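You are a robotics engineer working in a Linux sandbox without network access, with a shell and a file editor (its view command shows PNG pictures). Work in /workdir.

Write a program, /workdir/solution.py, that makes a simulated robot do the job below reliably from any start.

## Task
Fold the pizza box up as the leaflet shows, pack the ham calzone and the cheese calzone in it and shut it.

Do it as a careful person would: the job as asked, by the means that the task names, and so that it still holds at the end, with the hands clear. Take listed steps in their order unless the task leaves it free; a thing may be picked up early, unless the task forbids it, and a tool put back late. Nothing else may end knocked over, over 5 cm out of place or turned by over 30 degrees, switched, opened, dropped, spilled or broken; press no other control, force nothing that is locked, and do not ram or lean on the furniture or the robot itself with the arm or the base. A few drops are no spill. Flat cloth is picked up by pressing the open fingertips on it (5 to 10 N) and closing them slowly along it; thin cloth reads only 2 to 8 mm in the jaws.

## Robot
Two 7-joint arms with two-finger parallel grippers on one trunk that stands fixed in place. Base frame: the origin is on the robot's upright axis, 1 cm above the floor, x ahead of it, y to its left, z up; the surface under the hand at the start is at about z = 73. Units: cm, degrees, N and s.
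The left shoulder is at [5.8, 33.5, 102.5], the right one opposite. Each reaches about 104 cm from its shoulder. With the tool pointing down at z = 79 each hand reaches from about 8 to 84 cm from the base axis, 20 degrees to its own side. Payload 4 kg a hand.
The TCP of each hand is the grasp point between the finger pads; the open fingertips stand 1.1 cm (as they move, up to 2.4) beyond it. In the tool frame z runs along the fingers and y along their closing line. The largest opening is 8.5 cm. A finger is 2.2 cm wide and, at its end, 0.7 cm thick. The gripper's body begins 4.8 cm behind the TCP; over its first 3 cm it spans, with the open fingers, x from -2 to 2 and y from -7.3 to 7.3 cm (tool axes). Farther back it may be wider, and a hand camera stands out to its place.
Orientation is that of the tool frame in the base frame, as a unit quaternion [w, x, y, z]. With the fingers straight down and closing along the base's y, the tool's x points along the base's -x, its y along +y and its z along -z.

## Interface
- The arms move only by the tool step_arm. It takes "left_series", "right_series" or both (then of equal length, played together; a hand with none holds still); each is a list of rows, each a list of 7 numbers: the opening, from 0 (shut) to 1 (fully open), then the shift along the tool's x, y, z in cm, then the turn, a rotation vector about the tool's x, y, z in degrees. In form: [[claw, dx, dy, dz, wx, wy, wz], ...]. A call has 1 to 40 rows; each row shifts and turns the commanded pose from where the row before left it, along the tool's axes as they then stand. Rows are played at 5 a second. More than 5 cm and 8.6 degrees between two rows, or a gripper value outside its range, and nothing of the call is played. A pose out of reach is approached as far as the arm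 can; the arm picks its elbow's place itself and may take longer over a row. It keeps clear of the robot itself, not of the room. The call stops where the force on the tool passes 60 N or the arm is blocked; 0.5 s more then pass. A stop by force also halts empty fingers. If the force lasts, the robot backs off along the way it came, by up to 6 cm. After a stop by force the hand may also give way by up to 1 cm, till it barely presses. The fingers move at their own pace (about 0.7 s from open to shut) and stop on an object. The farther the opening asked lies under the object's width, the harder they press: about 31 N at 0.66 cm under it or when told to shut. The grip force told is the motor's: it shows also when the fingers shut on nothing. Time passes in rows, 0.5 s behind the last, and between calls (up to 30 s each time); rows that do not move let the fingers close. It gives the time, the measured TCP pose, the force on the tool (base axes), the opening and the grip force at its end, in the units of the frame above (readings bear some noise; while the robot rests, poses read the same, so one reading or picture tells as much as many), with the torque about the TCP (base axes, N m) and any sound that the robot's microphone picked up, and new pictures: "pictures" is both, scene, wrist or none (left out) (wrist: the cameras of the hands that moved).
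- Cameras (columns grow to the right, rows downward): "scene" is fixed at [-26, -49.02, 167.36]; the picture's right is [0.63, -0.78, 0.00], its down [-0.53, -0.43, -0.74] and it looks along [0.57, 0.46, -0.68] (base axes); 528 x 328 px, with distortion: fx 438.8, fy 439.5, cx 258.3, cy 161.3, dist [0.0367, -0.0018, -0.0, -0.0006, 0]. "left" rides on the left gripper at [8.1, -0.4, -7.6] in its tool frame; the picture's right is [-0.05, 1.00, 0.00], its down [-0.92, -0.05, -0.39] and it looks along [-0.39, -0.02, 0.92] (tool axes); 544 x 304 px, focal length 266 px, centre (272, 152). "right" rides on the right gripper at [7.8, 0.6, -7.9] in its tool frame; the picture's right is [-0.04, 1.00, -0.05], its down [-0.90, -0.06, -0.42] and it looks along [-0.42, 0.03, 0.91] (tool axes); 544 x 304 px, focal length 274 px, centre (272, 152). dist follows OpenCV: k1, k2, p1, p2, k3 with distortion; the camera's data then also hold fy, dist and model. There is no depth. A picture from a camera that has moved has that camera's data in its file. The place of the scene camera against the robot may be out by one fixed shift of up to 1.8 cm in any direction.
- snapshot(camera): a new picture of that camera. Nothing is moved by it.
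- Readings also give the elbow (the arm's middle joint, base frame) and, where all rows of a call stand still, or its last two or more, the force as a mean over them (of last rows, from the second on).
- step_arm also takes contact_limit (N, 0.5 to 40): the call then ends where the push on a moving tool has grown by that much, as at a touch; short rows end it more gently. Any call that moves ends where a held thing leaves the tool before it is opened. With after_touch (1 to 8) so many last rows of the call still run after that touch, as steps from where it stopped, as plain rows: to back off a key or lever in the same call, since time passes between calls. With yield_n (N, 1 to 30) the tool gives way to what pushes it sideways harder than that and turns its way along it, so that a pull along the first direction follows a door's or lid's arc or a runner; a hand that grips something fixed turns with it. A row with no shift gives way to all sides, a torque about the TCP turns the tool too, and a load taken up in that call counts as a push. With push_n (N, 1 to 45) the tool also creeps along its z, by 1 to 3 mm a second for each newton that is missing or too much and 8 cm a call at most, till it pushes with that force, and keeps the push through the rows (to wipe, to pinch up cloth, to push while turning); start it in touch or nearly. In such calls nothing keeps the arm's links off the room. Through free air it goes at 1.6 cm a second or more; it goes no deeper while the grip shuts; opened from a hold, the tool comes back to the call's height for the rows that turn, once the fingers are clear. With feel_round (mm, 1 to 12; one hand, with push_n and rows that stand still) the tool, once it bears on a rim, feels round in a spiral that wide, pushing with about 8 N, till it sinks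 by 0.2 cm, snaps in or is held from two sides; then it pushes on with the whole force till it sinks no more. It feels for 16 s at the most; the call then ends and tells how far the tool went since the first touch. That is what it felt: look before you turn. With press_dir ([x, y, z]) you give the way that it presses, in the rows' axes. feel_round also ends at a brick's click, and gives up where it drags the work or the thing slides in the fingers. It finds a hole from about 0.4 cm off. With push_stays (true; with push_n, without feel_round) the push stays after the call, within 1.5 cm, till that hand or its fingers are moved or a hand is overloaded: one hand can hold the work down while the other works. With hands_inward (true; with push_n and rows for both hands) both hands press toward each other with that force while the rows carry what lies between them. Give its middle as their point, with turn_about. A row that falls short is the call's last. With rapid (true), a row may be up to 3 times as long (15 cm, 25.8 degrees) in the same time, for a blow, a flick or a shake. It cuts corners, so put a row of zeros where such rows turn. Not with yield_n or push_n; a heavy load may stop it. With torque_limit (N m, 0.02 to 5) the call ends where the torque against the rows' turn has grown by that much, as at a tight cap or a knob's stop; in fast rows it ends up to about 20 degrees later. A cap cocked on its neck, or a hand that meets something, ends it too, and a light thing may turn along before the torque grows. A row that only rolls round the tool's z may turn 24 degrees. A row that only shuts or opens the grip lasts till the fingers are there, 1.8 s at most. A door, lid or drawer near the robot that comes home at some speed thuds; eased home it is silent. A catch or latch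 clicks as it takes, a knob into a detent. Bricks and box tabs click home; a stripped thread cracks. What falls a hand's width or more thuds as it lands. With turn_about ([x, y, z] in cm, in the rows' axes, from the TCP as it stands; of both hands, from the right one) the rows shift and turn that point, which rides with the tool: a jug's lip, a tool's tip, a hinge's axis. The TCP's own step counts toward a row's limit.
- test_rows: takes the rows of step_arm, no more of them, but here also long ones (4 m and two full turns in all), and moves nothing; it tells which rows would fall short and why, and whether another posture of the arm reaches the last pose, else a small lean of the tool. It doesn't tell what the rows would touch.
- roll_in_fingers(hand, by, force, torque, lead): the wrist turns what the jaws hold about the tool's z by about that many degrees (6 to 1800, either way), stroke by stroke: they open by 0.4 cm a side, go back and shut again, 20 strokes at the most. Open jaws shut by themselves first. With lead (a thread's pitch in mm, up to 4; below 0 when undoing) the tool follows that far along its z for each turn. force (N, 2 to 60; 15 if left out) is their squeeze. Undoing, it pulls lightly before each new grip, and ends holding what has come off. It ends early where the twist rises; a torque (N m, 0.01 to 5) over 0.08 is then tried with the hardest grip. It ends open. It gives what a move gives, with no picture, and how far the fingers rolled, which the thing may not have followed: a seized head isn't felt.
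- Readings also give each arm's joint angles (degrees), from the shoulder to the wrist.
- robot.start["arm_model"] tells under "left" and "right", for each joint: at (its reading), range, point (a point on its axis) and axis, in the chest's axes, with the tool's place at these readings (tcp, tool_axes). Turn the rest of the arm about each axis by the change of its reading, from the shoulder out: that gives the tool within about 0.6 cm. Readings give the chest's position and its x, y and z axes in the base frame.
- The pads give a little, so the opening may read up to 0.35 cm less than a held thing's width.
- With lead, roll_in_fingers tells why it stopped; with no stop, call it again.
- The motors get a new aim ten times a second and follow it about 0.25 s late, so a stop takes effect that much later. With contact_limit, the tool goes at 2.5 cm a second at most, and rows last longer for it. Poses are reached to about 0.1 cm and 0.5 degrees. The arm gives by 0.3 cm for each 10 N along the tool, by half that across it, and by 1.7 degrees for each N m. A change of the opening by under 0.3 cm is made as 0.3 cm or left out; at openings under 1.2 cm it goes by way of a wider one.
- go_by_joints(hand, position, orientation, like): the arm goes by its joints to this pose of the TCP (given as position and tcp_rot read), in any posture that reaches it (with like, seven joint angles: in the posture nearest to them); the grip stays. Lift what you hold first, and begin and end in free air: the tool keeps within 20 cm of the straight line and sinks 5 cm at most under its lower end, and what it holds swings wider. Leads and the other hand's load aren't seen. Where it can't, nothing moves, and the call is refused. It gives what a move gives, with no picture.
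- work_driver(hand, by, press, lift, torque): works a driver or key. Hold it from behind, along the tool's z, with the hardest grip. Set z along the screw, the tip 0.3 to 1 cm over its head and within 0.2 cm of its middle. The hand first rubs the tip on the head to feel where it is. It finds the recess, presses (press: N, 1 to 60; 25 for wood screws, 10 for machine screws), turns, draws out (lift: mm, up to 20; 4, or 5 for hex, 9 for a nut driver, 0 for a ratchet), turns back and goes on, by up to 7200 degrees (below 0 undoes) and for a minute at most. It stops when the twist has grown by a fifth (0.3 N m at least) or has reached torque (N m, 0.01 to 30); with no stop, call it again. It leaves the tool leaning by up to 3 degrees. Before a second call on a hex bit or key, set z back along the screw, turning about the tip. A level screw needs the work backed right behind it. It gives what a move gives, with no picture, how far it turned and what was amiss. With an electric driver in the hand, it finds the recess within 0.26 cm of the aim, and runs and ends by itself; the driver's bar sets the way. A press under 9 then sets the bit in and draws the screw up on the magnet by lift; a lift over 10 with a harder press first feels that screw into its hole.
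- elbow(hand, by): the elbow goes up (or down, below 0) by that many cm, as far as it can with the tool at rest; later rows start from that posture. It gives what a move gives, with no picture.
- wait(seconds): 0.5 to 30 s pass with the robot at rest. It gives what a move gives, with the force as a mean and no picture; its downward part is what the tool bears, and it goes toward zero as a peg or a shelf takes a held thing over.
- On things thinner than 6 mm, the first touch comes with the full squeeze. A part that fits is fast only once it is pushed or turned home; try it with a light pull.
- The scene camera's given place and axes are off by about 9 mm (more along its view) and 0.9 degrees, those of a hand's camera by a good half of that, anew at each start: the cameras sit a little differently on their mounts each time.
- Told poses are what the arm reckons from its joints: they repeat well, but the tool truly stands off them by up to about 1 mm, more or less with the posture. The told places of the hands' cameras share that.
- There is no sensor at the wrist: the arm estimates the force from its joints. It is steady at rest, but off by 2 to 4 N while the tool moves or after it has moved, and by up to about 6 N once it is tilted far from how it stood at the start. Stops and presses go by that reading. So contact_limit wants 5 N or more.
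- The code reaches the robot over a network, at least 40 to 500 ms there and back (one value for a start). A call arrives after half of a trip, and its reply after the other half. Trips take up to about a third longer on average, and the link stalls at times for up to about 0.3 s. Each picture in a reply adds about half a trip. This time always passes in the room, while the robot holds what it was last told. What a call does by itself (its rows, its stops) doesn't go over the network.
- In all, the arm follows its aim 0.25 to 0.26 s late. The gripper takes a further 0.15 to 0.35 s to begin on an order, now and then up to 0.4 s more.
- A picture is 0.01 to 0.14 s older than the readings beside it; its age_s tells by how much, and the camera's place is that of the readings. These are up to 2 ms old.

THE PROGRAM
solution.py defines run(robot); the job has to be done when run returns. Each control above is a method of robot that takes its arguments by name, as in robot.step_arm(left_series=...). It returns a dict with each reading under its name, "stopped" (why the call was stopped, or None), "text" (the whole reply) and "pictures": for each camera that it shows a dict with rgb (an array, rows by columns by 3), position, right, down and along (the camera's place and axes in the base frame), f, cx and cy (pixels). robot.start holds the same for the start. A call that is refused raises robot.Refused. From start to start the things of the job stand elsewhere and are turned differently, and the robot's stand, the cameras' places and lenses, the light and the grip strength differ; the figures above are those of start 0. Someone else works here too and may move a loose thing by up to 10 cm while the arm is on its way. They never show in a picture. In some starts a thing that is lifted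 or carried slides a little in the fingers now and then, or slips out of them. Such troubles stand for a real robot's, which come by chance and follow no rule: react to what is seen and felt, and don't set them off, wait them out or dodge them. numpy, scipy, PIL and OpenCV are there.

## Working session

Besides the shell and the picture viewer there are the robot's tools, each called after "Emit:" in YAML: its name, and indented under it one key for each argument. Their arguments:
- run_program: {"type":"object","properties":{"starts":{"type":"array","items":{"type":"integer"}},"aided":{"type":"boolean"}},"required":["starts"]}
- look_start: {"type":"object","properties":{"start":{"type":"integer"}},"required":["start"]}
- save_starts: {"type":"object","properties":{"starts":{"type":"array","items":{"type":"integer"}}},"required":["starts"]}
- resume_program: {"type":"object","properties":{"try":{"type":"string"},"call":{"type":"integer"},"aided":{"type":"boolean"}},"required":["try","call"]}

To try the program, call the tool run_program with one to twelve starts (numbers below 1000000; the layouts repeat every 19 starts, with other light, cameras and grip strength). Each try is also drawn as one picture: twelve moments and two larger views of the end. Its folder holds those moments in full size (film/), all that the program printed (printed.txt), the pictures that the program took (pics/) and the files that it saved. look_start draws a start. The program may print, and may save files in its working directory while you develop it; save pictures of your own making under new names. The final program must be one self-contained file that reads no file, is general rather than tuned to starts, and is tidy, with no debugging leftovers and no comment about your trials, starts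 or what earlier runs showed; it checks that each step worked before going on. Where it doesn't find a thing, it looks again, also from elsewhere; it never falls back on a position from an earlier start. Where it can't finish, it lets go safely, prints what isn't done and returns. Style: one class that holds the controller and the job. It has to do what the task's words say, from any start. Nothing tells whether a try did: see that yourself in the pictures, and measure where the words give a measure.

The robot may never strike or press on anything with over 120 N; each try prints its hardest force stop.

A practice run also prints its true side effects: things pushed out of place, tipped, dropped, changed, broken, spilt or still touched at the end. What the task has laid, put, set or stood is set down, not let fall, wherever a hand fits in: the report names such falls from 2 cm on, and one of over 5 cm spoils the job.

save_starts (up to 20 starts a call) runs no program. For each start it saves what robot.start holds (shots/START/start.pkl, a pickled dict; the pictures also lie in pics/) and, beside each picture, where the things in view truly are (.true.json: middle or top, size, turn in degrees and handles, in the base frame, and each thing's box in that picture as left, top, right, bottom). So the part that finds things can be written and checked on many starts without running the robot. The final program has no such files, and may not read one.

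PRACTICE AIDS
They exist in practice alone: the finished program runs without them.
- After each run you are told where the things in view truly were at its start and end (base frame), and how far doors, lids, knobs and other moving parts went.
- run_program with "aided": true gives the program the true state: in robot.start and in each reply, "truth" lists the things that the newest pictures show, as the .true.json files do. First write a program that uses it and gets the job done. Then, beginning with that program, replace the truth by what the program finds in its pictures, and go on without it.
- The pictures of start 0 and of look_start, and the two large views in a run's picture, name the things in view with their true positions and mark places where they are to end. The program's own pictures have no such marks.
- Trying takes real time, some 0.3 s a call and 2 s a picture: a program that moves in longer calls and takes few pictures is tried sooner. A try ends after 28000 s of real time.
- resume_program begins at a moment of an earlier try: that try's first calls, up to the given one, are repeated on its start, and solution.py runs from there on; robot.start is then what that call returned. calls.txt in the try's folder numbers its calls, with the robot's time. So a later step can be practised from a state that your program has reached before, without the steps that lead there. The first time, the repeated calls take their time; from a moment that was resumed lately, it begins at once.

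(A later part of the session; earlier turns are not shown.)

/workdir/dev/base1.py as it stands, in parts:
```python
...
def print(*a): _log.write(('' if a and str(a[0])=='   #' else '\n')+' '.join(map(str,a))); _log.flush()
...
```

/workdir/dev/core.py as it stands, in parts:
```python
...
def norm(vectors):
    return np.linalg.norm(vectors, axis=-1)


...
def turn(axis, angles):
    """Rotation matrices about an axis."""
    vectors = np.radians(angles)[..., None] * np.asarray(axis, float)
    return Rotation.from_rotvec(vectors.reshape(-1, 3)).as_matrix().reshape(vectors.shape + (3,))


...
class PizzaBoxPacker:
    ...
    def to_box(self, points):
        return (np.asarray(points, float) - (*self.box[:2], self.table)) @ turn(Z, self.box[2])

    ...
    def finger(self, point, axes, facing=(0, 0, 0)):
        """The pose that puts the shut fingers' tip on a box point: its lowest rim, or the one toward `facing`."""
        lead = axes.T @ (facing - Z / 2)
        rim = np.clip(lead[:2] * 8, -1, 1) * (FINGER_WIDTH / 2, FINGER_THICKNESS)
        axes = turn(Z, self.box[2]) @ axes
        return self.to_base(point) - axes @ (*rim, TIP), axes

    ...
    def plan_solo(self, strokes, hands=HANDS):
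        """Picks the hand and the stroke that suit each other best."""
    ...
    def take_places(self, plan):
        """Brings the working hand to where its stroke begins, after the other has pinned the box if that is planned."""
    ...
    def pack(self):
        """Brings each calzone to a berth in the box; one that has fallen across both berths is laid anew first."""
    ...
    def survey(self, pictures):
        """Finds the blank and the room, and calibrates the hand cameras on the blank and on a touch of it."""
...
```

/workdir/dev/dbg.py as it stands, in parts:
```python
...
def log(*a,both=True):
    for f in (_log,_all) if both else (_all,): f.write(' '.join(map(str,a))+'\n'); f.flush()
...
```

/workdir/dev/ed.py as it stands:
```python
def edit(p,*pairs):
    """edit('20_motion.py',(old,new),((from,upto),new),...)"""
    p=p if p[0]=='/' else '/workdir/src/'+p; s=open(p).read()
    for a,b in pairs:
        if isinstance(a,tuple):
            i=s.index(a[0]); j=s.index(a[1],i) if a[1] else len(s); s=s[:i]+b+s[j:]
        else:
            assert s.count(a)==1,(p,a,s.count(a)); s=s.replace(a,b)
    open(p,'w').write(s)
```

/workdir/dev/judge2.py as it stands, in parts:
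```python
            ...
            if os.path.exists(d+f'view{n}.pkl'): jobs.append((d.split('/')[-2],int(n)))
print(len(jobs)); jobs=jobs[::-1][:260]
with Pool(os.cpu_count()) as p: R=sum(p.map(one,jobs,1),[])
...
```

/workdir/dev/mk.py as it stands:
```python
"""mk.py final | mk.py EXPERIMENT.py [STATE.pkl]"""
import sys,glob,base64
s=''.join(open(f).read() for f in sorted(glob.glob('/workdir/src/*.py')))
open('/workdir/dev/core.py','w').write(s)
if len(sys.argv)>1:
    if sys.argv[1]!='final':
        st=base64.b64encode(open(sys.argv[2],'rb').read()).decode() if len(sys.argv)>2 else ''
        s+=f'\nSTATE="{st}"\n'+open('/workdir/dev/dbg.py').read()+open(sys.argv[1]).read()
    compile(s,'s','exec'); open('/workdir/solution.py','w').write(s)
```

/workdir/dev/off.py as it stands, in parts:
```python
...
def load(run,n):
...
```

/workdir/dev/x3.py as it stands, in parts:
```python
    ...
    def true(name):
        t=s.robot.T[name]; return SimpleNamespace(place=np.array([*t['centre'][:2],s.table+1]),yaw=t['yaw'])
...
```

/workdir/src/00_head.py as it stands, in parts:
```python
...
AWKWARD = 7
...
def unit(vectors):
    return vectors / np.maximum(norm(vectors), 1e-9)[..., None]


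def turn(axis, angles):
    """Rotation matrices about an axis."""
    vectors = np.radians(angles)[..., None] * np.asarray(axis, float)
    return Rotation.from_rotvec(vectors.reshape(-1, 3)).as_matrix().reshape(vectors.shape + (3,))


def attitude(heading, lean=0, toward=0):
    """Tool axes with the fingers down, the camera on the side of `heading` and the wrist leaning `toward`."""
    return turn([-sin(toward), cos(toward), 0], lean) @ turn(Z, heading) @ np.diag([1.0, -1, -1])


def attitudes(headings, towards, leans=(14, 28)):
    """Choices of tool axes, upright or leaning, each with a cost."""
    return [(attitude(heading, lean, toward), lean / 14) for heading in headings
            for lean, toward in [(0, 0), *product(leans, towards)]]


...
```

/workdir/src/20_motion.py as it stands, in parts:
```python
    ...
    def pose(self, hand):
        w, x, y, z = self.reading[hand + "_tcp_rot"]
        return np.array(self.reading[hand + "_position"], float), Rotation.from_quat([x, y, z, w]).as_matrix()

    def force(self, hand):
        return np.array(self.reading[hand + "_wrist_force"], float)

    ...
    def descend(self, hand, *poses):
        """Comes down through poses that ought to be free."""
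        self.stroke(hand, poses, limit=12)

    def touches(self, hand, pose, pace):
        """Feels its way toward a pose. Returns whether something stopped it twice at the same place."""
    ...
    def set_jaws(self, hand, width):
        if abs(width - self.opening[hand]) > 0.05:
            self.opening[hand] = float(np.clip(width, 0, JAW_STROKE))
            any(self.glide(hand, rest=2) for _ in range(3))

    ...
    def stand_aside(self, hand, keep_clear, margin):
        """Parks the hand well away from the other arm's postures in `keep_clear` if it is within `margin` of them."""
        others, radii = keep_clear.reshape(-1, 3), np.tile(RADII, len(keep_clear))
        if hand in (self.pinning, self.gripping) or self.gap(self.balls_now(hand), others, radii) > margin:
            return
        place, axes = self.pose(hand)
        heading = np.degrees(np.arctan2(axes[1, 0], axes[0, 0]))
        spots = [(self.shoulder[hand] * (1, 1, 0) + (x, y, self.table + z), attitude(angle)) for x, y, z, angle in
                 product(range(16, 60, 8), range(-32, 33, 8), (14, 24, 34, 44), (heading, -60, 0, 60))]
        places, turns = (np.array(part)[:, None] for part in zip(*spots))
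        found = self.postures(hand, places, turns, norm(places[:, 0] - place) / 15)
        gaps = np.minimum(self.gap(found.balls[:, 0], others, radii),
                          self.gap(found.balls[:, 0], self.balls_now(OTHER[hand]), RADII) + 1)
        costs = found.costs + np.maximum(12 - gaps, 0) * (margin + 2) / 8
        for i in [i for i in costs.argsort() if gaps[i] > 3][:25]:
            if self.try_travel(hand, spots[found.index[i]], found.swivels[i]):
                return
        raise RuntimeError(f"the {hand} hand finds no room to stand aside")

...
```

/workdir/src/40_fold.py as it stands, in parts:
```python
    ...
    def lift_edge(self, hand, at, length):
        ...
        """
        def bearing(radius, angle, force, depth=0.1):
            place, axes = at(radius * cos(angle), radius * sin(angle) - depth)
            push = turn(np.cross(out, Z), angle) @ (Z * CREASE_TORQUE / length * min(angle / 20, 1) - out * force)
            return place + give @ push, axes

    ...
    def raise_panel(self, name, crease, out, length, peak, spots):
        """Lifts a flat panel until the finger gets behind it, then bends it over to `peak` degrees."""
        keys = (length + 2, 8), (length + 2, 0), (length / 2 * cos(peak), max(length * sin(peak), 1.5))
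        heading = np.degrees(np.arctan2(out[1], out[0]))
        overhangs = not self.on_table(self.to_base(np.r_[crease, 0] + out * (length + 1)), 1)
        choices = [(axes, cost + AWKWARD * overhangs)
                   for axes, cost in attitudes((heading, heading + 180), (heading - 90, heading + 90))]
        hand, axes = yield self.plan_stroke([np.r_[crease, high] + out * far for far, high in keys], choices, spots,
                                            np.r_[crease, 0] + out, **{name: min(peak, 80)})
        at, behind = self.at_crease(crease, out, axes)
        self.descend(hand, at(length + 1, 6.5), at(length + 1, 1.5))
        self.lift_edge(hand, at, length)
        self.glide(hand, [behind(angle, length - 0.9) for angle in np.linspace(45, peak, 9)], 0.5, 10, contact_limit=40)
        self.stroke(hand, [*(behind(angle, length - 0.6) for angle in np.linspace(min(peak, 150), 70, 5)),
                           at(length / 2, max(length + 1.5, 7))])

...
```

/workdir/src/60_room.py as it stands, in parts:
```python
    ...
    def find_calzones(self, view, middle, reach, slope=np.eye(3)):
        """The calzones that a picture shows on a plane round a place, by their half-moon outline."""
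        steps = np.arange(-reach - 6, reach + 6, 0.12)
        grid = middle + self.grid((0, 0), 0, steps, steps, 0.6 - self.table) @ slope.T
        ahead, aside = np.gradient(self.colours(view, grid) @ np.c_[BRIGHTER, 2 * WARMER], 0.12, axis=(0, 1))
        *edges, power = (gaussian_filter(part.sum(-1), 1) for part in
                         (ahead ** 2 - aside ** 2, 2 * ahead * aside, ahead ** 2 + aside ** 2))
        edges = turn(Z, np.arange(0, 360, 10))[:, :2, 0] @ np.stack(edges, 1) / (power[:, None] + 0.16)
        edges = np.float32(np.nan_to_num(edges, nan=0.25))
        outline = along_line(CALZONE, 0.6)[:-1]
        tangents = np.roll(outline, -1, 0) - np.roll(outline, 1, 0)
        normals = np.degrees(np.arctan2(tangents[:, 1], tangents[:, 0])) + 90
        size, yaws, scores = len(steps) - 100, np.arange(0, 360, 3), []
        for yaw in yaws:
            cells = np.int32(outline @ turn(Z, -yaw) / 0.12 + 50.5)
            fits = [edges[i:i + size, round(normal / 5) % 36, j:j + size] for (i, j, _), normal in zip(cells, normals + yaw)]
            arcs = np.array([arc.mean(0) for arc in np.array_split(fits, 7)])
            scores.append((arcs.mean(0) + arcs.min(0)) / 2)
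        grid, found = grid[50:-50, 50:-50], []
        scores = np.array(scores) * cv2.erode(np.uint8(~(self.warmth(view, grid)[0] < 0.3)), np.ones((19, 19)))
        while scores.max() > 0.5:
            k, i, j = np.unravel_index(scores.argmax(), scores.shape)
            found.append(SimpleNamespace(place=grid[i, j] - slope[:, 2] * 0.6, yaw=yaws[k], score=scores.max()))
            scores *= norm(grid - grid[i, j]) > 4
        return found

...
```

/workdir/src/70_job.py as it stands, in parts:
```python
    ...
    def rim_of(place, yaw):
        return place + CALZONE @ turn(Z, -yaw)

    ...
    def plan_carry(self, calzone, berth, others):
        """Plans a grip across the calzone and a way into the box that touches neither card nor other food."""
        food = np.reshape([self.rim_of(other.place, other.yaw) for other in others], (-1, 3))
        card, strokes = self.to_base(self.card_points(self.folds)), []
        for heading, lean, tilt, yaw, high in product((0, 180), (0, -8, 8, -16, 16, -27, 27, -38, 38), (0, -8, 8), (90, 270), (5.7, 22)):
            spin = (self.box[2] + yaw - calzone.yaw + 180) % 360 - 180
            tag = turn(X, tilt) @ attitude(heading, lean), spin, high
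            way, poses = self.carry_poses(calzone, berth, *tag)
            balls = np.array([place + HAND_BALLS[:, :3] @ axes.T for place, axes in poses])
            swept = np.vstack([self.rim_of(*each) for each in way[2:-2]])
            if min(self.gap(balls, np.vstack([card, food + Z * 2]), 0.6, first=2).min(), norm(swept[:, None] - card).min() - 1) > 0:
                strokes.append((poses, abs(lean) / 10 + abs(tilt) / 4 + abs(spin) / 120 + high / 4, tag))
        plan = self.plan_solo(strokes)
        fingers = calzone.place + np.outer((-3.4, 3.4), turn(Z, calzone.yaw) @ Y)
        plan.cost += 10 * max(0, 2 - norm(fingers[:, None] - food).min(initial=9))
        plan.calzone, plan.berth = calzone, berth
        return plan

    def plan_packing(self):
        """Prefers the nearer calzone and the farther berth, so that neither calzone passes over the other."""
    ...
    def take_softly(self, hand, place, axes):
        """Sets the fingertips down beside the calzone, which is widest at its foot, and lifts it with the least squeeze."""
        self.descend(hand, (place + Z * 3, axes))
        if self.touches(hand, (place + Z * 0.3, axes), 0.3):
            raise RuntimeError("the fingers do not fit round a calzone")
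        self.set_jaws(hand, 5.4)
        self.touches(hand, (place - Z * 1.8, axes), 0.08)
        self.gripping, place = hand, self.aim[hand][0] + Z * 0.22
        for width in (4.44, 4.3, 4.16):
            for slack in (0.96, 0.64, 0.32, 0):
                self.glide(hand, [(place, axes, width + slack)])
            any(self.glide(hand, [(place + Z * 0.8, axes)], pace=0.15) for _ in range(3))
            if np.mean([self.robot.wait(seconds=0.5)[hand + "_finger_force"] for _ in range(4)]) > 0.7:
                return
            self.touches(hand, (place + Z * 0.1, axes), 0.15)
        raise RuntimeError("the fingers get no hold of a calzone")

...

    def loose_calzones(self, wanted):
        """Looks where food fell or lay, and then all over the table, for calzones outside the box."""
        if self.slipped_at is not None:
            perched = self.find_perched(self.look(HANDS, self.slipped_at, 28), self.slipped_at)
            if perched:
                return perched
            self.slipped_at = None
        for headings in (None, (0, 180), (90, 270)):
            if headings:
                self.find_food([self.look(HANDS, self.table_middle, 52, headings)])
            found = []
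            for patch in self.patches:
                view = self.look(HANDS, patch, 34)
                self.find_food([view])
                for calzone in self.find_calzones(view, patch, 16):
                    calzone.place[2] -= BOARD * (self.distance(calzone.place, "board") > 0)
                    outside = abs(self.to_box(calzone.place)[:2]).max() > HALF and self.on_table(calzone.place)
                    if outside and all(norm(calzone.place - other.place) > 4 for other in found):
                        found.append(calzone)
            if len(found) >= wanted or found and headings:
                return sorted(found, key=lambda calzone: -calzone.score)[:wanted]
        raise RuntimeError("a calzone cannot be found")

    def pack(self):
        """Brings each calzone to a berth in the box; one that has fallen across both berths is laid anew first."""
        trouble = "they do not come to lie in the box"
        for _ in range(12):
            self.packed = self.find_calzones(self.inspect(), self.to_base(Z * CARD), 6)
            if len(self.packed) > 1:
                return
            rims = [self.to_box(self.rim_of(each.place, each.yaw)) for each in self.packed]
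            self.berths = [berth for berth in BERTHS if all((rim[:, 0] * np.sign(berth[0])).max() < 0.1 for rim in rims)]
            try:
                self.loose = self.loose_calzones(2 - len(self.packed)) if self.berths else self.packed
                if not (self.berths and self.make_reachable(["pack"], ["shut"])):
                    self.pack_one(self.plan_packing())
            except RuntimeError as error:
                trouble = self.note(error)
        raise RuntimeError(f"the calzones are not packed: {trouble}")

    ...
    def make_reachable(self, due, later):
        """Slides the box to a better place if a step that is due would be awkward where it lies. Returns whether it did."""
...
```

```bash
cd /workdir/dev && pkill -f judge2.py; sed -i 's/jobs=jobs\[::-1\]\[:260\]/jobs=jobs[::-1]; jobs=jobs[:70]+jobs[70::3]/' judge2.py && (OMP_NUM_THREADS=1 OPENBLAS_NUM_THREADS=1 nohup ./py judge2.py > /tmp/judge.out 2>&1 &) ; sleep 5; cat > x2.py <<'E'
class X2(Shadow):
    def card_points(s,f): return np.vstack([super().card_points(f),(0,0,-30)])
    def st(s,h): r=s.reading; return f" {r[h+'_width']:.2f}/{r[h+'_finger_force']:.1f}"+'!'*bool(r['stopped'])
    def glide(s,h,*a,**k):
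        ok=super().glide(h,*a,**k)
        if s.gripping and s.opening[h]<4.9: s.o+=s.st(h)+f"F{s.force(h)[2]-s.f0:.0f}"
        return ok
    def take_softly(s,h,place,axes):
        n=min(('ham calzone','cheese calzone'),key=lambda n:norm(s.robot.T[n]['centre']-place)); T=lambda:s.robot.T[n]; rng=np.random.default_rng(0)
        for k in range(REP):
            s.o=''; s.f0=s.force(h)[2]; c0=np.array(T()['centre'])
            try: super().take_softly(h,place+rng.normal(0,.12,3)*(1,1,0)*(k>0),axes)
            finally: log(s.o,'m%.1f'%np.mean([s.robot.wait(seconds=.5)[h+'_finger_force'] for _ in range(4)]),f"off{(s.pose(h)[0]+2.2*axes[:,2]-T()['centre'])@turn(Z,T()['yaw'])} dz{T()['centre'][2]-c0[2]:.1f} tilt{T()['tilt']}")
            if k<REP-1:
                s.glide(h,[(s.aim[h][0]-Z*.7,axes)],pace=.3); s.gripping=None; s.set_jaws(h,6.1); place=place+(T()['centre']-c0)*(1,1,0)
REP=3
def main(robot):
    s=X2(robot); s.patience=1; s.survey(robot.start['pictures'])
    s.pack()
E
cd .. && python3 dev/mk.py dev/x2.py; cut -c1-200 runs/074_start32/log.txt | tail -12
```

```text
27 step t=74.9 r[23.1 18.1  1.1] F[ 0 -1  2] w6.08 g0  #  {'stopped': 'stopped in row 15 (right hand): the force on the tool changed by as much as was asked; the'}
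G5.5 touch -0.13 4.43/1.8 4.32/3.6 4.40/3.8 4.32/6.3 off[ 0.2  0.1 -0.8] up 4.08/0.1 z2.2 tilt0
  inspect 49 0.95 err[0.  0.  0.1] 
53 pack [ 70.  -11.6  74.3] 153 2.9 r c3.4 l0 spin16 h5.7
61 step t=151.2 r[23.4 18.1  1. ] F[0 0 2] w6.08 g0  #  {'stopped': 'stopped in row 15 (right hand): the force on the tool changed by as much as was asked; the'}
G5.5 touch -0.13 4.48/1.8 4.43/1.9 4.35/2.7 4.29/3.6 4.21/4.4 4.13/5.3 3.92/4.9 3.81/5.9 off[ 0.2  0.1 -1.1] up 3.81/5.4 z3.7 tilt0
  inspect 89 0.96 err[0.  0.1 0. ] 
94 pack [81.3 -9.3 74.3] 294 -2.9 l c10.5 l38 spin55 h5.7
!! 99 the left arm has no room for its move < pack_one pack_one take_softly glide
  inspect 103 0.95 err[-0.1 -0.1 -0.2] 
108 pack [81.3 -9.5 74.3] 291 -2.9 l c11.6 l39 spin57 h5.7
!! 113 the left arm has no room for its move < pack_one pack_one take_softly glide
```

```bash
cd /workdir/dev && cat > /tmp/e3.py <<'E'
from ed import edit
edit('70_job.py',('''        self.touches(hand, (place - Z * 1.8, axes), 0.08)
''','''        any(self.touches(hand, (place - Z * deep, axes), 0.08) for deep in (0.9, 1.8))
'''))
E
./py /tmp/e3.py; cd ..; python3 dev/mk.py dev/x2.py
```

```text
(no output)
```

Emit:
run_program:
  starts: [44,32,22,29]
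  aided: true

```text
start 44: the program ran to its end; ended at 363 s after 178 calls; force stops 0; side effects: none; picture: runs/077_start44/film.png
truly, at the start (base frame, cm): pizza box middle [43.0, 18.3, 75.0], turned -45.0 degrees; ham calzone middle [51.7, -8.1, 77.2], turned 126.0 degrees; pizza box inside top [43.1, 18.5, 75.2], turned -45.0 degrees; cheese calzone middle [41.5, -10.2, 77.2], turned 56.0 degrees; pizza box back wall middle [49.9, 25.3, 75.0], turned to -0.0 degrees (shut 90.0, open 0.0); baking board middle [46.7, -8.9, 75.4], turned -88.0 degrees; pizza box left back ear middle [43.0, 32.2, 75.0], turned to 0.0 degrees (shut 90.0, open 0.0); pizza box lid middle [56.5, 31.8, 75.0], turned to 0.0 degrees (shut 90.0, open 0.0); pizza box left side middle [36.0, 25.3, 75.0], turned to 0.0 degrees (shut 90.0, open 0.0); pizza box left lid wing middle [50.5, 38.3, 75.0], turned to 0.0 degrees (shut 90.0, open 0.0); pizza box right back ear middle [56.8, 18.3, 75.0], turned to 0.0 degrees (shut 90.0, open 0.0); pizza box right side middle [49.9, 11.4, 75.0], turned to 0.0 degrees (shut 90.0, open 0.0); pizza box right lid wing middle [62.9, 25.8, 75.0], turned to 0.0 degrees (shut 90.0, open 0.0); pizza box front wall middle [36.0, 11.4, 75.0], turned to -0.0 degrees (shut 90.0, open 0.0); pizza box lid flap middle [62.8, 38.1, 75.0], turned to 0.0 degrees (shut 90.0, open 0.0); pizza box right front ear middle [42.8, 4.3, 75.0], turned to -0.0 degrees (shut 90.0, open 0.0)
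truly, at the end (base frame, cm): pizza box middle [43.0, 18.3, 75.0], turned -45.0 degrees; ham calzone middle [41.4, 20.8, 76.5], turned 45.0 degrees; pizza box inside top [43.1, 18.5, 75.2], turned -45.0 degrees; cheese calzone middle [45.1, 16.1, 76.5], turned 44.0 degrees; pizza box front wall middle [36.0, 11.4, 75.0], turned to 0.0 degrees (shut 90.0, open 0.0); pizza box left side middle [36.0, 25.3, 75.0], turned to 0.0 degrees (shut 90.0, open 0.0); pizza box wall top middle [34.2, 9.6, 75.1], turned to -0.0 degrees (shut 90.0, open 0.0); pizza box left front ear middle [28.9, 18.2, 75.1], turned to 0.0 degrees (shut 90.0, open 0.0); pizza box inner wall middle [32.5, 7.9, 75.1], turned to -0.0 degrees (shut 90.0, open 0.0); pizza box right side middle [49.9, 11.4, 75.0], turned to 0.0 degrees (shut 90.0, open 0.0); pizza box right front ear middle [42.8, 4.3, 75.1], turned to 0.0 degrees (shut 90.0, open 0.0); pizza box back wall middle [49.9, 25.3, 75.0], turned to 0.0 degrees (shut 90.0, open 0.0); pizza box left back ear middle [43.0, 32.2, 75.0], turned to 0.0 degrees (shut 90.0, open 0.0); pizza box right back ear middle [56.8, 18.3, 75.0], turned to 0.0 degrees (shut 90.0, open 0.0); pizza box lid middle [56.5, 31.8, 75.1], turned to -0.0 degrees (shut 90.0, open 0.0); pizza box left lid wing middle [50.5, 38.3, 75.1], turned to 0.0 degrees (shut 90.0, open 0.0)
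truly, parts that move: pizza box back wall turns from 90 (shut) to 0 (open) degrees: -0 at the start, -0 to -0 on the way, 0 at the end; pizza box left back ear turns from 90 (shut) to 0 (open) degrees: 0 at the start, 0 to 0 on the way, 0 at the end; pizza box lid turns from 90 (shut) to 0 (open) degrees: 0 at the start, 0 to 0 on the way, -0 at the end; pizza box left side turns from 90 (shut) to 0 (open) degrees: 0 at the start, 0 to 0 on the way, 0 at the end; pizza box left lid wing turns from 90 (shut) to 0 (open) degrees: 0 at the start, 0 to 0 on the way, 0 at the end; pizza box right back ear turns from 90 (shut) to 0 (open) degrees: 0 at the start, 0 to 0 on the way, 0 at the end; pizza box right side turns from 90 (shut) to 0 (open) degrees: 0 at the start, 0 to 0 on the way, 0 at the end; pizza box right lid wing turns from 90 (shut) to 0 (open) degrees: 0 at the start, 0 to 0 on the way, 0 at the end

start 32: the program ran to its end; ended at 295 s after 164 calls; force stops 0; side effects: calzone is still touched; picture: runs/077_start32/film.png
truly, at the start (base frame, cm): pizza box middle [56.8, 14.8, 73.4], turned -101.0 degrees; ham calzone middle [70.0, -11.2, 75.5], turned 156.0 degrees; pizza box inside top [56.9, 14.8, 73.6], turned -101.0 degrees; cheese calzone middle [81.3, -9.4, 75.5], turned -67.0 degrees; pizza box left front ear middle [48.9, 26.4, 73.4], turned to -0.0 degrees (shut 90.0, open 0.0); pizza box front wall middle [47.1, 16.7, 73.4], turned to -0.0 degrees (shut 90.0, open 0.0); pizza box wall top middle [44.7, 17.2, 73.4], turned to -0.0 degrees (shut 90.0, open 0.0); pizza box inner wall middle [42.3, 17.7, 73.4], turned to -0.0 degrees (shut 90.0, open 0.0); pizza box left side middle [58.7, 24.4, 73.4],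 turned to 0.0 degrees (shut 90.0, open 0.0); pizza box right side middle [54.8, 5.2, 73.4], turned to 0.0 degrees (shut 90.0, open 0.0); baking board middle [75.4, -11.7, 73.8], turned 98.0 degrees; pizza box right back ear middle [64.4, 3.3, 73.4], turned to 0.0 degrees (shut 90.0, open 0.0); pizza box right front ear middle [45.0, 7.2, 73.4], turned to -0.0 degrees (shut 90.0, open 0.0); pizza box left back ear middle [68.3, 22.5, 73.4], turned to 0.0 degrees (shut 90.0, open 0.0); pizza box back wall middle [66.4, 12.9, 73.4], turned to -0.0 degrees (shut 90.0, open 0.0); pizza box right lid wing middle [74.0, 2.3, 73.4], turned to 0.0 degrees (shut 90.0, open 0.0)
truly, at the end (base frame, cm): pizza box middle [56.8, 14.8, 73.4], turned -101.0 degrees; ham calzone middle [56.7, 12.0, 74.9], turned 170.0 degrees; pizza box inside top [56.9, 14.8, 73.6], turned -101.0 degrees; cheese calzone middle [81.5, -9.1, 75.5], turned -65.0 degrees; baking board middle [75.4, -11.7, 73.8], turned 98.0 degrees; pizza box right lid wing middle [74.0, 2.3, 73.4], turned to 0.0 degrees (shut 90.0, open 0.0); pizza box lid flap middle [84.2, 9.3, 73.4], turned to 0.0 degrees (shut 90.0, open 0.0); pizza box right back ear middle [64.4, 3.3, 73.5], turned to 0.0 degrees (shut 90.0, open 0.0); pizza box lid middle [75.5, 11.0, 73.4], turned to 0.0 degrees (shut 90.0, open 0.0); box leaflet middle [102.3, 1.4, 86.6], turned -101.0 degrees; pizza box back wall middle [66.4, 12.9, 73.4], turned to -0.0 degrees (shut 90.0, open 0.0); pizza box left lid wing middle [77.5, 19.6, 73.4], turned to 0.0 degrees (shut 90.0, open 0.0); pizza box right side middle [54.8, 5.2, 73.4], turned to 0.0 degrees (shut 90.0, open 0.0); pizza box left back ear middle [68.3, 22.5, 73.5], turned to 0.0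 degrees (shut 90.0, open 0.0); pizza box right front ear middle [45.0, 7.2, 73.4], turned to 0.0 degrees (shut 90.0, open 0.0); pizza box left side middle [58.7, 24.4, 73.4], turned to -0.0 degrees (shut 90.0, open 0.0)
truly, parts that move: pizza box left front ear turns from 90 (shut) to 0 (open) degrees: -0 at the start, -0 to -0 on the way, -0 at the end; pizza box front wall turns from 90 (shut) to 0 (open) degrees: -0 at the start, -0 to -0 on the way, -0 at the end; pizza box wall top turns from 90 (shut) to 0 (open) degrees: -0 at the start, -0 to -0 on the way, 0 at the end; pizza box inner wall turns from 90 (shut) to 0 (open) degrees: -0 at the start, -0 to -0 on the way, 0 at the end; pizza box left side turns from 90 (shut) to 0 (open) degrees: 0 at the start, 0 to 0 on the way, -0 at the end; pizza box right side turns from 90 (shut) to 0 (open) degrees: 0 at the start, 0 to 0 on the way, 0 at the end; pizza box right back ear turns from 90 (shut) to 0 (open) degrees: 0 at the start, 0 to 0 on the way, 0 at the end; pizza box right front ear turns from 90 (shut) to 0 (open) degrees: -0 at the start, -0 to -0 on the way, 0 at the end

start 22: the program ran to its end; ended at 442 s after 247 calls; force stops 0; side effects: none; picture: runs/077_start22/film.png
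truly, at the start (base frame, cm): pizza box middle [55.8, 29.1, 73.8], turned -25.0 degrees; ham calzone middle [76.3, 6.2, 75.9], turned -60.0 degrees; pizza box inside top [55.8, 29.2, 74.0], turned -25.0 degrees; cheese calzone middle [83.7, 8.6, 75.9], turned -70.0 degrees; pizza box left back ear middle [50.9, 42.0, 73.8], turned to 0.0 degrees (shut 90.0, open 0.0); pizza box left lid wing middle [55.8, 50.4, 73.8], turned to 0.0 degrees (shut 90.0, open 0.0); pizza box left side middle [46.8, 33.2, 73.8], turned to 0.0 degrees (shut 90.0, open 0.0); pizza box back wall middle [59.9, 38.0, 73.8], turned to -0.0 degrees (shut 90.0, open 0.0); pizza box lid middle [63.7, 46.5, 73.8], turned to 0.0 degrees (shut 90.0, open 0.0); pizza box inner wall middle [49.6, 15.6, 73.8], turned to 0.0 degrees (shut 90.0, open 0.0); pizza box right front ear middle [60.5, 15.9, 73.8], turned to -0.0 degrees (shut 90.0, open 0.0); pizza box wall top middle [50.6, 17.9, 73.8], turned to 0.0 degrees (shut 90.0, open 0.0); pizza box lid flap middle [67.4, 54.5, 73.8], turned to 0.0 degrees (shut 90.0, open 0.0); pizza box front wall middle [51.7, 20.1, 73.8], turned to -0.0 degrees (shut 90.0, open 0.0); pizza box left front ear middle [42.7, 24.0, 73.8], turned to -0.0 degrees (shut 90.0, open 0.0); pizza box right lid wing middle [71.9, 43.0, 73.8], turned to 0.0 degrees (shut 90.0, open 0.0)
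truly, at the end (base frame, cm): pizza box middle [55.8, 29.1, 73.8], turned -25.0 degrees; ham calzone middle [53.3, 31.0, 75.3], turned -116.0 degrees; pizza box inside top [55.8, 29.2, 74.0], turned -25.0 degrees; cheese calzone middle [58.3, 27.8, 75.3], turned -114.0 degrees; pizza box front wall middle [51.7, 20.1, 73.8], turned to 0.0 degrees (shut 90.0, open 0.0); pizza box wall top middle [50.6, 17.9, 73.9], turned to -0.0 degrees (shut 90.0, open 0.0); pizza box left side middle [46.8, 33.2, 73.8], turned to 0.0 degrees (shut 90.0, open 0.0); pizza box left front ear middle [42.7, 24.0, 73.9], turned to 0.0 degrees (shut 90.0, open 0.0); pizza box inner wall middle [49.6, 15.6, 73.9], turned to -0.0 degrees (shut 90.0, open 0.0); pizza box right side middle [64.7, 25.0, 73.8], turned to 0.0 degrees (shut 90.0, open 0.0); pizza box right front ear middle [60.5, 15.9, 73.9], turned to 0.0 degrees (shut 90.0, open 0.0); pizza box back wall middle [59.9, 38.0, 73.8], turned to 0.0 degrees (shut 90.0, open 0.0); pizza box left back ear middle [50.9, 42.0, 73.8], turned to 0.0 degrees (shut 90.0, open 0.0); pizza box right back ear middle [68.7, 33.9, 73.8], turned to 0.0 degrees (shut 90.0, open 0.0); pizza box lid middle [63.7, 46.5, 73.8], turned to -0.0 degrees (shut 90.0, open 0.0); pizza box left lid wing middle [55.8, 50.4, 73.8], turned to 0.0 degrees (shut 90.0, open 0.0)
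truly, parts that move: pizza box left back ear turns from 90 (shut) to 0 (open) degrees: 0 at the start, 0 to 0 on the way, 0 at the end; pizza box left lid wing turns from 90 (shut) to 0 (open) degrees: 0 at the start, 0 to 0 on the way, 0 at the end; pizza box left side turns from 90 (shut) to 0 (open) degrees: 0 at the start, 0 to 0 on the way, 0 at the end; pizza box back wall turns from 90 (shut) to 0 (open) degrees: -0 at the start, -0 to -0 on the way, 0 at the end; pizza box lid turns from 90 (shut) to 0 (open) degrees: 0 at the start, 0 to 0 on the way, -0 at the end; pizza box inner wall turns from 90 (shut) to 0 (open) degrees: 0 at the start, 0 to 0 on the way, -0 at the end; pizza box right front ear turns from 90 (shut) to 0 (open) degrees: -0 at the start, -0 to -0 on the way, 0 at the end; pizza box wall top turns from 90 (shut) to 0 (open) degrees: 0 at the start, 0 to 0 on the way, -0 at the end

start 29: the program ran to its end; ended at 436 s after 274 calls; force stops 0; side effects: calzone is still touched; picture: runs/077_start29/film.png
truly, at the start (base frame, cm): pizza box middle [50.1, 11.2, 73.7], turned -59.0 degrees; ham calzone middle [65.9, -8.0, 75.9], turned -34.0 degrees; pizza box inside top [50.3, 11.3, 73.8], turned -59.0 degrees; cheese calzone middle [74.9, -9.8, 75.9], turned 115.0 degrees; pizza box right front ear middle [46.6, -2.4, 73.7], turned to -0.0 degrees (shut 90.0, open 0.0); pizza box left back ear middle [53.4, 24.7, 73.7], turned to 0.0 degrees (shut 90.0, open 0.0); pizza box left side middle [45.0, 19.6, 73.7], turned to 0.0 degrees (shut 90.0, open 0.0); baking board middle [70.3, -9.8, 74.1], turned -98.0 degrees; pizza box right side middle [55.2, 2.8, 73.7], turned to 0.0 degrees (shut 90.0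, open 0.0); pizza box left lid wing middle [62.2, 28.8, 73.7], turned to 0.0 degrees (shut 90.0, open 0.0); pizza box back wall middle [58.5, 16.3, 73.7], turned to -0.0 degrees (shut 90.0, open 0.0); pizza box left front ear middle [36.5, 14.4, 73.7], turned to -0.0 degrees (shut 90.0, open 0.0); pizza box inner wall middle [37.5, 3.6, 73.7], turned to -0.0 degrees (shut 90.0, open 0.0); pizza box wall top middle [39.6, 4.8, 73.7], turned to -0.0 degrees (shut 90.0, open 0.0); pizza box front wall middle [41.7, 6.1, 73.7], turned to -0.0 degrees (shut 90.0, open 0.0); pizza box lid middle [66.5, 21.1, 73.7], turned to 0.0 degrees (shut 90.0, open 0.0)
truly, at the end (base frame, cm): pizza box middle [50.1, 11.2, 73.7], turned -59.0 degrees; ham calzone middle [48.9, 14.0, 75.1], turned 33.0 degrees; pizza box inside top [50.3, 11.3, 73.8], turned -59.0 degrees; cheese calzone middle [74.3, -10.0, 75.8], turned 118.0 degrees; baking board middle [70.3, -9.8, 74.1], turned -98.0 degrees; pizza box right back ear middle [63.5, 7.9, 73.7], turned to 0.0 degrees (shut 90.0, open 0.0); pizza box right side middle [55.2, 2.8, 73.7], turned to 0.0 degrees (shut 90.0, open 0.0); pizza box right lid wing middle [71.3, 13.7, 73.7], turned to 0.0 degrees (shut 90.0, open 0.0); pizza box right front ear middle [46.6, -2.4, 73.7], turned to 0.0 degrees (shut 90.0, open 0.0); box leaflet middle [99.6, 4.2, 86.8], turned -96.0 degrees; pizza box back wall middle [58.5, 16.3, 73.7], turned to -0.0 degrees (shut 90.0, open 0.0); pizza box lid middle [66.5, 21.1, 73.7], turned to 0.0 degrees (shut 90.0, open 0.0); pizza box lid flap middle [74.1, 25.7, 73.7], turned to 0.0 degrees (shut 90.0, open 0.0); pizza box front wall middle [41.7, 6.1, 73.7], turned to 0.0 degrees (shut 90.0,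 open 0.0); pizza box wall top middle [39.6, 4.8, 73.7], turned to -0.0 degrees (shut 90.0, open 0.0); pizza box inner wall middle [37.5, 3.6, 73.7], turned to -0.0 degrees (shut 90.0, open 0.0)
truly, parts that move: pizza box right front ear turns from 90 (shut) to 0 (open) degrees: -0 at the start, -0 to -0 on the way, 0 at the end; pizza box left back ear turns from 90 (shut) to 0 (open) degrees: 0 at the start, 0 to 0 on the way, 0 at the end; pizza box left side turns from 90 (shut) to 0 (open) degrees: 0 at the start, 0 to 0 on the way, 0 at the end; pizza box right side turns from 90 (shut) to 0 (open) degrees: 0 at the start, 0 to 0 on the way, 0 at the end; pizza box left lid wing turns from 90 (shut) to 0 (open) degrees: 0 at the start, 0 to 0 on the way, 0 at the end; pizza box back wall turns from 90 (shut) to 0 (open) degrees: -0 at the start, -0 to -0 on the way, -0 at the end; pizza box left front ear turns from 90 (shut) to 0 (open) degrees: -0 at the start, -0 to -0 on the way, 0 at the end; pizza box inner wall turns from 90 (shut) to 0 (open) degrees: -0 at the start, -0 to -0 on the way, -0 at the end
```

```bash
cd /workdir && for r in 44 32 22 29; do echo == $r; grep -v "changed by as much\|inspect\|touch_blank\|track\|survey" runs/077_start$r/log.txt | cut -c1-260; done; cat /tmp/judge.out
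```

```text
== 44
22 pack [51.8 -8.6 75.8] 129 -2.9 r c3.7 l0 spin-84 h5.7
 4.79/0.1F-3 4.48/2.1F-2 4.48/1.2F-4 m1.3 off[ 0.   0.1 -1.2] dz0.7 tilt0
 4.76/0.4F0 4.51/1.3F2 4.51/1.4F-1 m1.5 off[ 0.1  0.1 -1.3] dz0.7 tilt0
 4.79/0.3F-0 4.51/2.3F1 4.48/1.1F-1 m1.3 off[-0.1  0.  -1.2] dz0.7 tilt0
96 pack [ 41.3 -10.4  75.8] 57 2.9 l c4.0 l8 spin-13 h5.7
 4.79/0.1F-2 4.48/2.6F-1 4.48/2.1F-1 m1.5 off[-0.4 -0.  -1. ] dz0.8 tilt1
 4.76/0.4F1 4.51/1.1F1 4.48/0.1!F0 4.48/0.1F0 4.55/2.1F4 4.65/1.4F1 4.38/3.4F2 4.38/3.2F-1 m2.9 off[-0.6 -0.1 -1. ] dz0.7 tilt0
 4.76/0.6F0 4.51/1.6F0 4.51/2.1F-0 m1.5 off[-0.3 -0.  -1. ] dz0.7 tilt0
== 32
21 pack [ 69.9 -11.4  74.3] 156 2.9 r c3.4 l0 spin12 h5.7
 4.81/0.5F1 4.40/2.7F2 4.35/3.0F-2 m2.5 off[ 0.1  0.1 -1.3] dz0.8 tilt0
 4.75/1.1F-2 3.97/12.4F0 4.48/0.9!F-2 4.51/1.2F-3 m1.2 off[ 0.1  0.1 -1.3] dz0.8 tilt0
 4.81/0.0F-2 5.43/1.0F-1 4.81/1.4!F-2 4.43/2.1F-2 m1.7 off[ 0.1  0.1 -1.1] dz0.8 tilt1
99 pack [81.3 -9.3 74.3] 294 -2.9 l c10.5 l38 spin55 h5.7
 m1.4 off[ 1.4  0.1 -0.7] dz0.0 tilt0
!! 111 the left arm has no room for its move < pack_one pack_one take_softly take_softly <genexpr> touches glide glide
120 pack [81.3 -9.4 74.3] 291 -2.9 l c11.6 l39 spin57 h5.7
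 4.75/0.0F0 4.48/0.2F0 4.48/0.0F-1 4.48/0.0F1 4.67/0.0F-1 4.32/1.1F-1 4.29/0.0F0 4.32/0.6F1 4.81/0.0F1 4.51/0.0F1 4.13/2.3F1 4.05/0.1!F0 4.05/0.0F2 4.08/1.5F4 m0.9 off[ 1.7 -0.4  0.3] dz0.0 tilt1
!! 163 the fingers get no hold of a calzone < pack_one pack_one take_softly take_softly
== 22
22 pack [76.5  6.1 74.6] 300 -2.9 l c5.6 l16 spin-54 h5.7
 4.75/0.6F0 4.44/2.2F1 4.44/2.4F-1 m2.2 off[ 1.1  0.1 -0.9] dz0.8 tilt0
 4.85/0.1F-0 4.51/2.2F1 4.51/1.5F-1 m2.0 off[ 1.1  0.  -1. ] dz0.9 tilt0
 4.80/0.2F-1 4.49/2.0F-0 4.49/2.3F-2 m1.9 off[ 1.   0.  -0.9] dz0.8 tilt0
97 pack [83.6  8.9 74.6] 291 2.9 l c8.0 l38 spin-45 h5.7
 4.75/0.2F2 4.49/2.1F2 4.49/2.1F1 m2.0 off[ 0.3  0.  -0.5] dz0.8 tilt0
 4.75/0.1F0 4.44/2.2F1 4.44/2.4F-0 m2.1 off[ 0.3 -0.  -0.5] dz0.8 tilt0
 4.75/1.0F1 4.44/2.2F2 4.44/2.2F-1 m2.2 off[ 0.3  0.  -0.5] dz0.8 tilt0
175 pack [73.2 16.5 74.6] 264 2.9 l c3.9 l0 spin-18 h5.7
 4.80/0.3F-1 4.39/3.6F-0 4.39/3.0F-2 m2.8 off[-0.5 -0.  -1.2] dz0.7 tilt0
 4.80/0.3F0 4.56/0.9!F-1 4.56/1.0F-1 m1.2 off[-0.4  0.1 -1.2] dz0.8 tilt0
 4.75/0.6F1 4.44/2.4F2 4.44/2.5F-0 m2.1 off[-0.5  0.  -1.2] dz0.7 tilt0
== 29
20 pack [65.9 -7.9 74.5] 327 -2.9 r c3.9 l0 spin64 h5.7
 4.81/0.1F-1 4.52/2.4F2 4.47/2.2F-1 m1.8 off[-0.   0.  -1.2] dz0.7 tilt0
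 4.81/0.1F-1 4.45/3.2F3 4.39/3.0F-1 m2.9 off[-0.   0.  -1.2] dz0.6 tilt0
 4.81/1.1F1 4.45/0.8!F1 4.45/0.6F-1 m1.0 off[-0.1  0.  -1.2] dz0.7 tilt0
92 pack [74.7 -9.9 74.5] 114 2.9 r c5.9 l8 spin-83 h5.7
 4.81/0.1F1 4.52/0.4F2 4.47/0.2F-0 4.52/0.3F2 4.63/0.2F1 4.16/6.0F4 5.25/0.9!F2 4.29/0.0F1 4.32/0.1!F0 4.32/0.6F4 4.84/0.2F2 4.52/0.1F2 4.21/1.8F2 4.21/2.1F0 m1.5 off[ 0.1 -0.  -0.6] dz0.6 tilt2
 4.81/0.0F-1 4.52/0.3F1 4.47/0.1F-1 4.47/0.1F-0 4.60/0.0F-1 4.32/1.3F0 4.29/0.2!F-2 4.29/0.0F-0 4.32/1.7F0 4.84/0.0F-0 4.55/0.2F-0 4.21/1.6F-1 4.24/2.5F-2 m2.1 off[ 0.2 -0.1 -0.7] dz0.7 tilt2
 4.81/0.1F-1 4.45/0.3F-1 4.39/0.0F-2 4.45/0.1F0 4.60/0.1F-0 4.32/0.9F0 4.32/0.1F-1 4.32/0.6!F0 4.32/0.1F1 4.84/0.1F0 4.55/0.1F-0 4.24/2.1F1 4.16/0.0!F-1 4.16/0.1F-1 4.16/0.9F3 m1.8 off[ 0.2  0.1 -0.4] dz0.0 tilt0
!! 220 the fingers get no hold of a calzone < pack_one pack_one take_softly take_softly
227 pack [ 74.5 -10.1  74.5] 117 2.9 r c5.8 l8 spin-86 h5.7
 4.76/0.4F-0 4.47/0.1F0 4.45/0.0F0 4.47/0.2F0 4.68/0.1F1 4.32/0.8F1 4.29/0.1!F-0 4.29/0.0F-0 4.29/0.0!F0 4.29/0.1F3 4.81/0.0F-0 4.47/0.0F-0 4.11/3.1F-0 4.03/0.1!F-1 4.03/0.1F-1 4.03/0.1!F-0 4.08/1.2F3 m1.9 off[-0.1 -0.  -0.4] dz0.0 tilt0
!! 273 the fingers get no hold of a calzone < pack_one pack_one take_softly take_softly
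378
```

```bash
cd /workdir && ls shots | tr '\n' ' ' && python3 - <<'E'
import glob,json,numpy as np
D={}
for d in glob.glob('shots/*/'):
    n=int(d.split('/')[1])
    for f in glob.glob(d+'**/*.true.json',recursive=True):
        T=json.load(open(f)); T=T if isinstance(T,list) else T.get('things',T)
        for t in T:
            if 'calzone' in t['name'] or 'board' in t['name']: D.setdefault(n,{})[t['name'][:3]]=(*np.round(t['centre'][:2]).astype(int).tolist(),int(t['yaw']))
for L in range(19):
    print(L,*[f"{n}:"+str(list(v for k,v in sorted(D[n].items()) if k!='bak' or i==0)).replace(' ','') for i,n in enumerate(n for n in sorted(D) if n%19==L)][:3])
E
cat dev/feas3.py; cat /tmp/judge.out
```

```text
0 1 10 1000 11 12 13 14 15 16 17 18 19 2 2001 22 23 26 3 3002 33 38 4 4003 41 42 45 5 5004 52 57 6 7 8 9 0 0:[(38,-13,-96),(33,-14,67),(44,-13,135)] 19:[(33,-14,67),(44,-13,135)] 38:[(33,-14,67),(44,-13,135)]
1 1:[(64,7,64),(56,2,-35)]
2 2:[(54,-6,84),(59,-5,-125),(48,-8,-142)]
3 3:[(84,9,-70),(76,6,-60)] 22:[(84,9,-70),(76,6,-60)] 41:[(84,9,-70),(76,6,-60)]
4 4:[(68,-14,79),(71,-16,75),(63,-11,115)] 23:[(71,-16,75),(63,-11,115)] 42:[(71,-16,75),(63,-11,115)]
5 5:[(69,-10,48),(57,-11,21)]
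6 6:[(47,-9,-88),(42,-10,56),(52,-8,126)] 2001:[(42,-10,56),(52,-8,126)]
7 7:[(36,-7,-93),(38,-6,-63),(32,-9,131)] 26:[(38,-6,-63),(32,-9,131)] 45:[(38,-6,-63),(32,-9,131)]
8 8:[(49,-11,-89),(44,-10,-165),(54,-9,110)]
9 9:[(60,-13,69),(70,-18,-117)]
10 10:[(75,-10,115),(66,-8,-34)]
11 11:[(58,5,88),(62,2,-91),(55,6,-32)]
12 12:[(71,-11,-113),(74,-13,-152),(66,-7,45)] 1000:[(74,-13,-152),(66,-7,45)]
13 13:[(75,-12,98),(81,-9,-67),(70,-11,156)] 4003:[(81,-9,-67),(70,-11,156)]
14 14:[(60,17,32),(56,8,169)] 33:[(60,17,32),(56,8,169)] 52:[(60,17,32),(56,8,169)]
15 15:[(82,8,-48),(75,2,154)]
16 16:[(42,-8,-82),(35,-6,-45),(45,-6,60)]
17 17:[(74,-4,-37),(64,-4,115)]
18 18:[(62,-11,-118),(64,-14,78),(57,-7,-83)]
"""dry run from the survey states of runs: feas3.py RUN..."""
from off import *
from feas2 import Dry
for r in sys.argv[1:]:
    f=min(glob.glob(f'/workdir/runs/{r}/state*.pkl'),key=lambda f:int(f.split('state')[-1][:-4]))
    s=Dry.__new__(Dry); s.__dict__.update(pickle.load(open(f,'rb')))
    s.reading=pickle.load(open(min(glob.glob(f'/workdir/runs/{r}/view*.pkl'),key=lambda f:int(f.split('view')[-1][:-4])),'rb'))[0]
    i=int(r.split('start')[1]); s.o=f'{i} L{i%19} {s.box.round().astype(int)}'; t=time.time(); T=s.T
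    try:
        for st in STAGES: s.fold(st); s.o+=' |'
        s.packed=[]; s.berths=list(BERTHS); s.loose=[SimpleNamespace(place=np.array([*T[k]['centre'][:2],s.table+1]),yaw=T[k]['yaw']) for k in ('ham calzone','cheese calzone')]
        s.o+=' PACK'
        for k in range(2):
            s.make_reachable(['pack'],['shut']); p=s.plan_packing(); s.perform((x for x in [p]),p)
            if k==0: s.loose=[c for c in s.loose if c is not p.calzone]; s.berths=[b for b in BERTHS if b[0]!=p.berth[0]]
        s.o+=' |'; s.make_reachable(['shut'],[]); s.perform(s.step('shut'))
    except RuntimeError as e: s.o+=str(e)
    print(s.o,f'{time.time()-t:.0f}s',flush=True)
378
```

```bash
cd /workdir/dev && cat > /tmp/e4.py <<'E'
from ed import edit
edit('70_job.py',
('''        for heading, lean, tilt, yaw, high in product((0, 180), (0, -8, 8, -16, 16, -27, 27, -38, 38), (0, -8, 8), (90, 270), (5.7, 22)):
''','''        for heading, lean, yaw, high in product((0, 180), range(-36, 37, 9), (90, 270), (5.6, 22)):
'''),
('turn(X, tilt) @ attitude(heading, lean), spin, high','attitude(heading, lean), spin, high'),
(' + abs(tilt) / 4',''),
('''    def loose_calzones(self, wanted):''','''    def draw_nearer(self):
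        """Draws the nearest calzone over the board with a finger if it lies too far off to be taken. Returns whether it did."""
        def distance(calzone):
            return min(norm((calzone.place - shoulder)[:2]) for shoulder in self.shoulder.values())

        calzone = min(self.loose, key=distance)
        if distance(calzone) < 73 or self.plan_packing().cost < AWKWARD:
            return False
        middle = min(self.patches, key=lambda patch: norm(patch - calzone.place), default=calzone.place)
        start, rim = self.to_box(calzone.place), self.to_box(self.rim_of(calzone.place, calzone.yaw))
        pull = (self.to_box(middle - 4 * X) - start) * (1, 1, 0)
        back = start - unit(pull) * ((start - rim) @ unit(pull)).max()
        points = [back + pull * part - unit(pull) * gap + Z * high
                  for part, gap, high in ((0, 2, 8), (0, 2, 0.5), (1, 0, 0.5), (1, 2, 0.5), (1, 2, 8))]
        plan = self.plan_solo([([self.finger(point, axes, unit(pull)) for point in points], cost, None)
                               for axes, cost in attitudes(bearing(pull) + np.array([90, 270]), range(0, 360, 45))])
        self.take_places(plan)
        self.descend(plan.hand, *plan.poses[1:])
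        return True

    def loose_calzones(self, wanted):'''),
('''                if not (self.berths and self.make_reachable(["pack"], ["shut"])):''',
'''                if not (self.berths and (self.draw_nearer() or self.make_reachable(["pack"], ["shut"]))):'''))
edit('00_head.py',('''def turn(axis, angles):''','''def bearing(vectors):
    """The directions of vectors as seen from above."""
    return np.degrees(np.arctan2(vectors[..., 1], vectors[..., 0]))


def turn(axis, angles):'''))
edit('20_motion.py',('np.degrees(np.arctan2(axes[1, 0], axes[0, 0]))','bearing(axes[:, 0])'))
edit('60_room.py',('np.degrees(np.arctan2(tangents[:, 1], tangents[:, 0]))','bearing(tangents)'))
s=open('/workdir/src/40_fold.py').read().replace('bearing(','pressing(').replace('np.degrees(np.arctan2(out[1], out[0]))','bearing(out)'); open('/workdir/src/40_fold.py','w').write(s)
E
./py /tmp/e4.py; sed -i 's/^REP=3/REP=1/' x2.py; cd ..; python3 dev/mk.py dev/x2.py; cat /tmp/judge.out; cat dev/feas2.py | head -30
```

```text
378
from sv import *
class Dry(PizzaBoxPacker):
    loose=[]
    def find_food(s,v): pass
    def look(s,*a): pass
    def inspect(s,*a): pass
    def perform(s,step,plan=None):
        plan=plan or next(step)
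        if plan.cost==np.inf: raise RuntimeError('out of reach')
        L=step.gi_frame.f_locals; lean=np.degrees(np.arccos(min(1,-plan.poses[-1][1][2,2])))
        if 'way' in L: s.box=L['way'][-1]; s.o+=f' MOVE{plan.hand[0]}{s.box.round().astype(int)}'
        else: s.o+=f' {plan.hand[0]}{plan.cost:.1f}'+"'"*round(lean/14)
if __name__=='__main__':
 for d in runs():
    i,s,V,T,B=load(d)
    if str(i) not in sys.argv[1:]: continue
    s.__class__=Dry; s.o=f'{i} {s.box.round().astype(int)}'; t=time.time()
    try:
        for st in STAGES: s.fold(st); s.o+=' |'
        s.make_reachable(['shut'],[]); s.perform(s.step('shut'))
    except RuntimeError as e: s.o+=str(e)
    C=[SimpleNamespace(place=np.array([*T[k]['centre'][:2],s.table+1]),yaw=T[k]['yaw']) for k in ('ham calzone','cheese calzone')]
    s.obstacles={k:v for k,v in s.obstacles.items() if 'food' not in k}
    P=[s.plan_carry(c,b,[o]) for c,o in (C,C[::-1]) for b in BERTHS]
    print(s.o,'PACK',*[f'{p.hand[0]}{p.cost:.1f}/{np.degrees(np.arccos(-p.tag[0][2,2])):.0f}' if p.cost<99 else '-' for p in P],f'{time.time()-t:.0f}s',flush=True)
```

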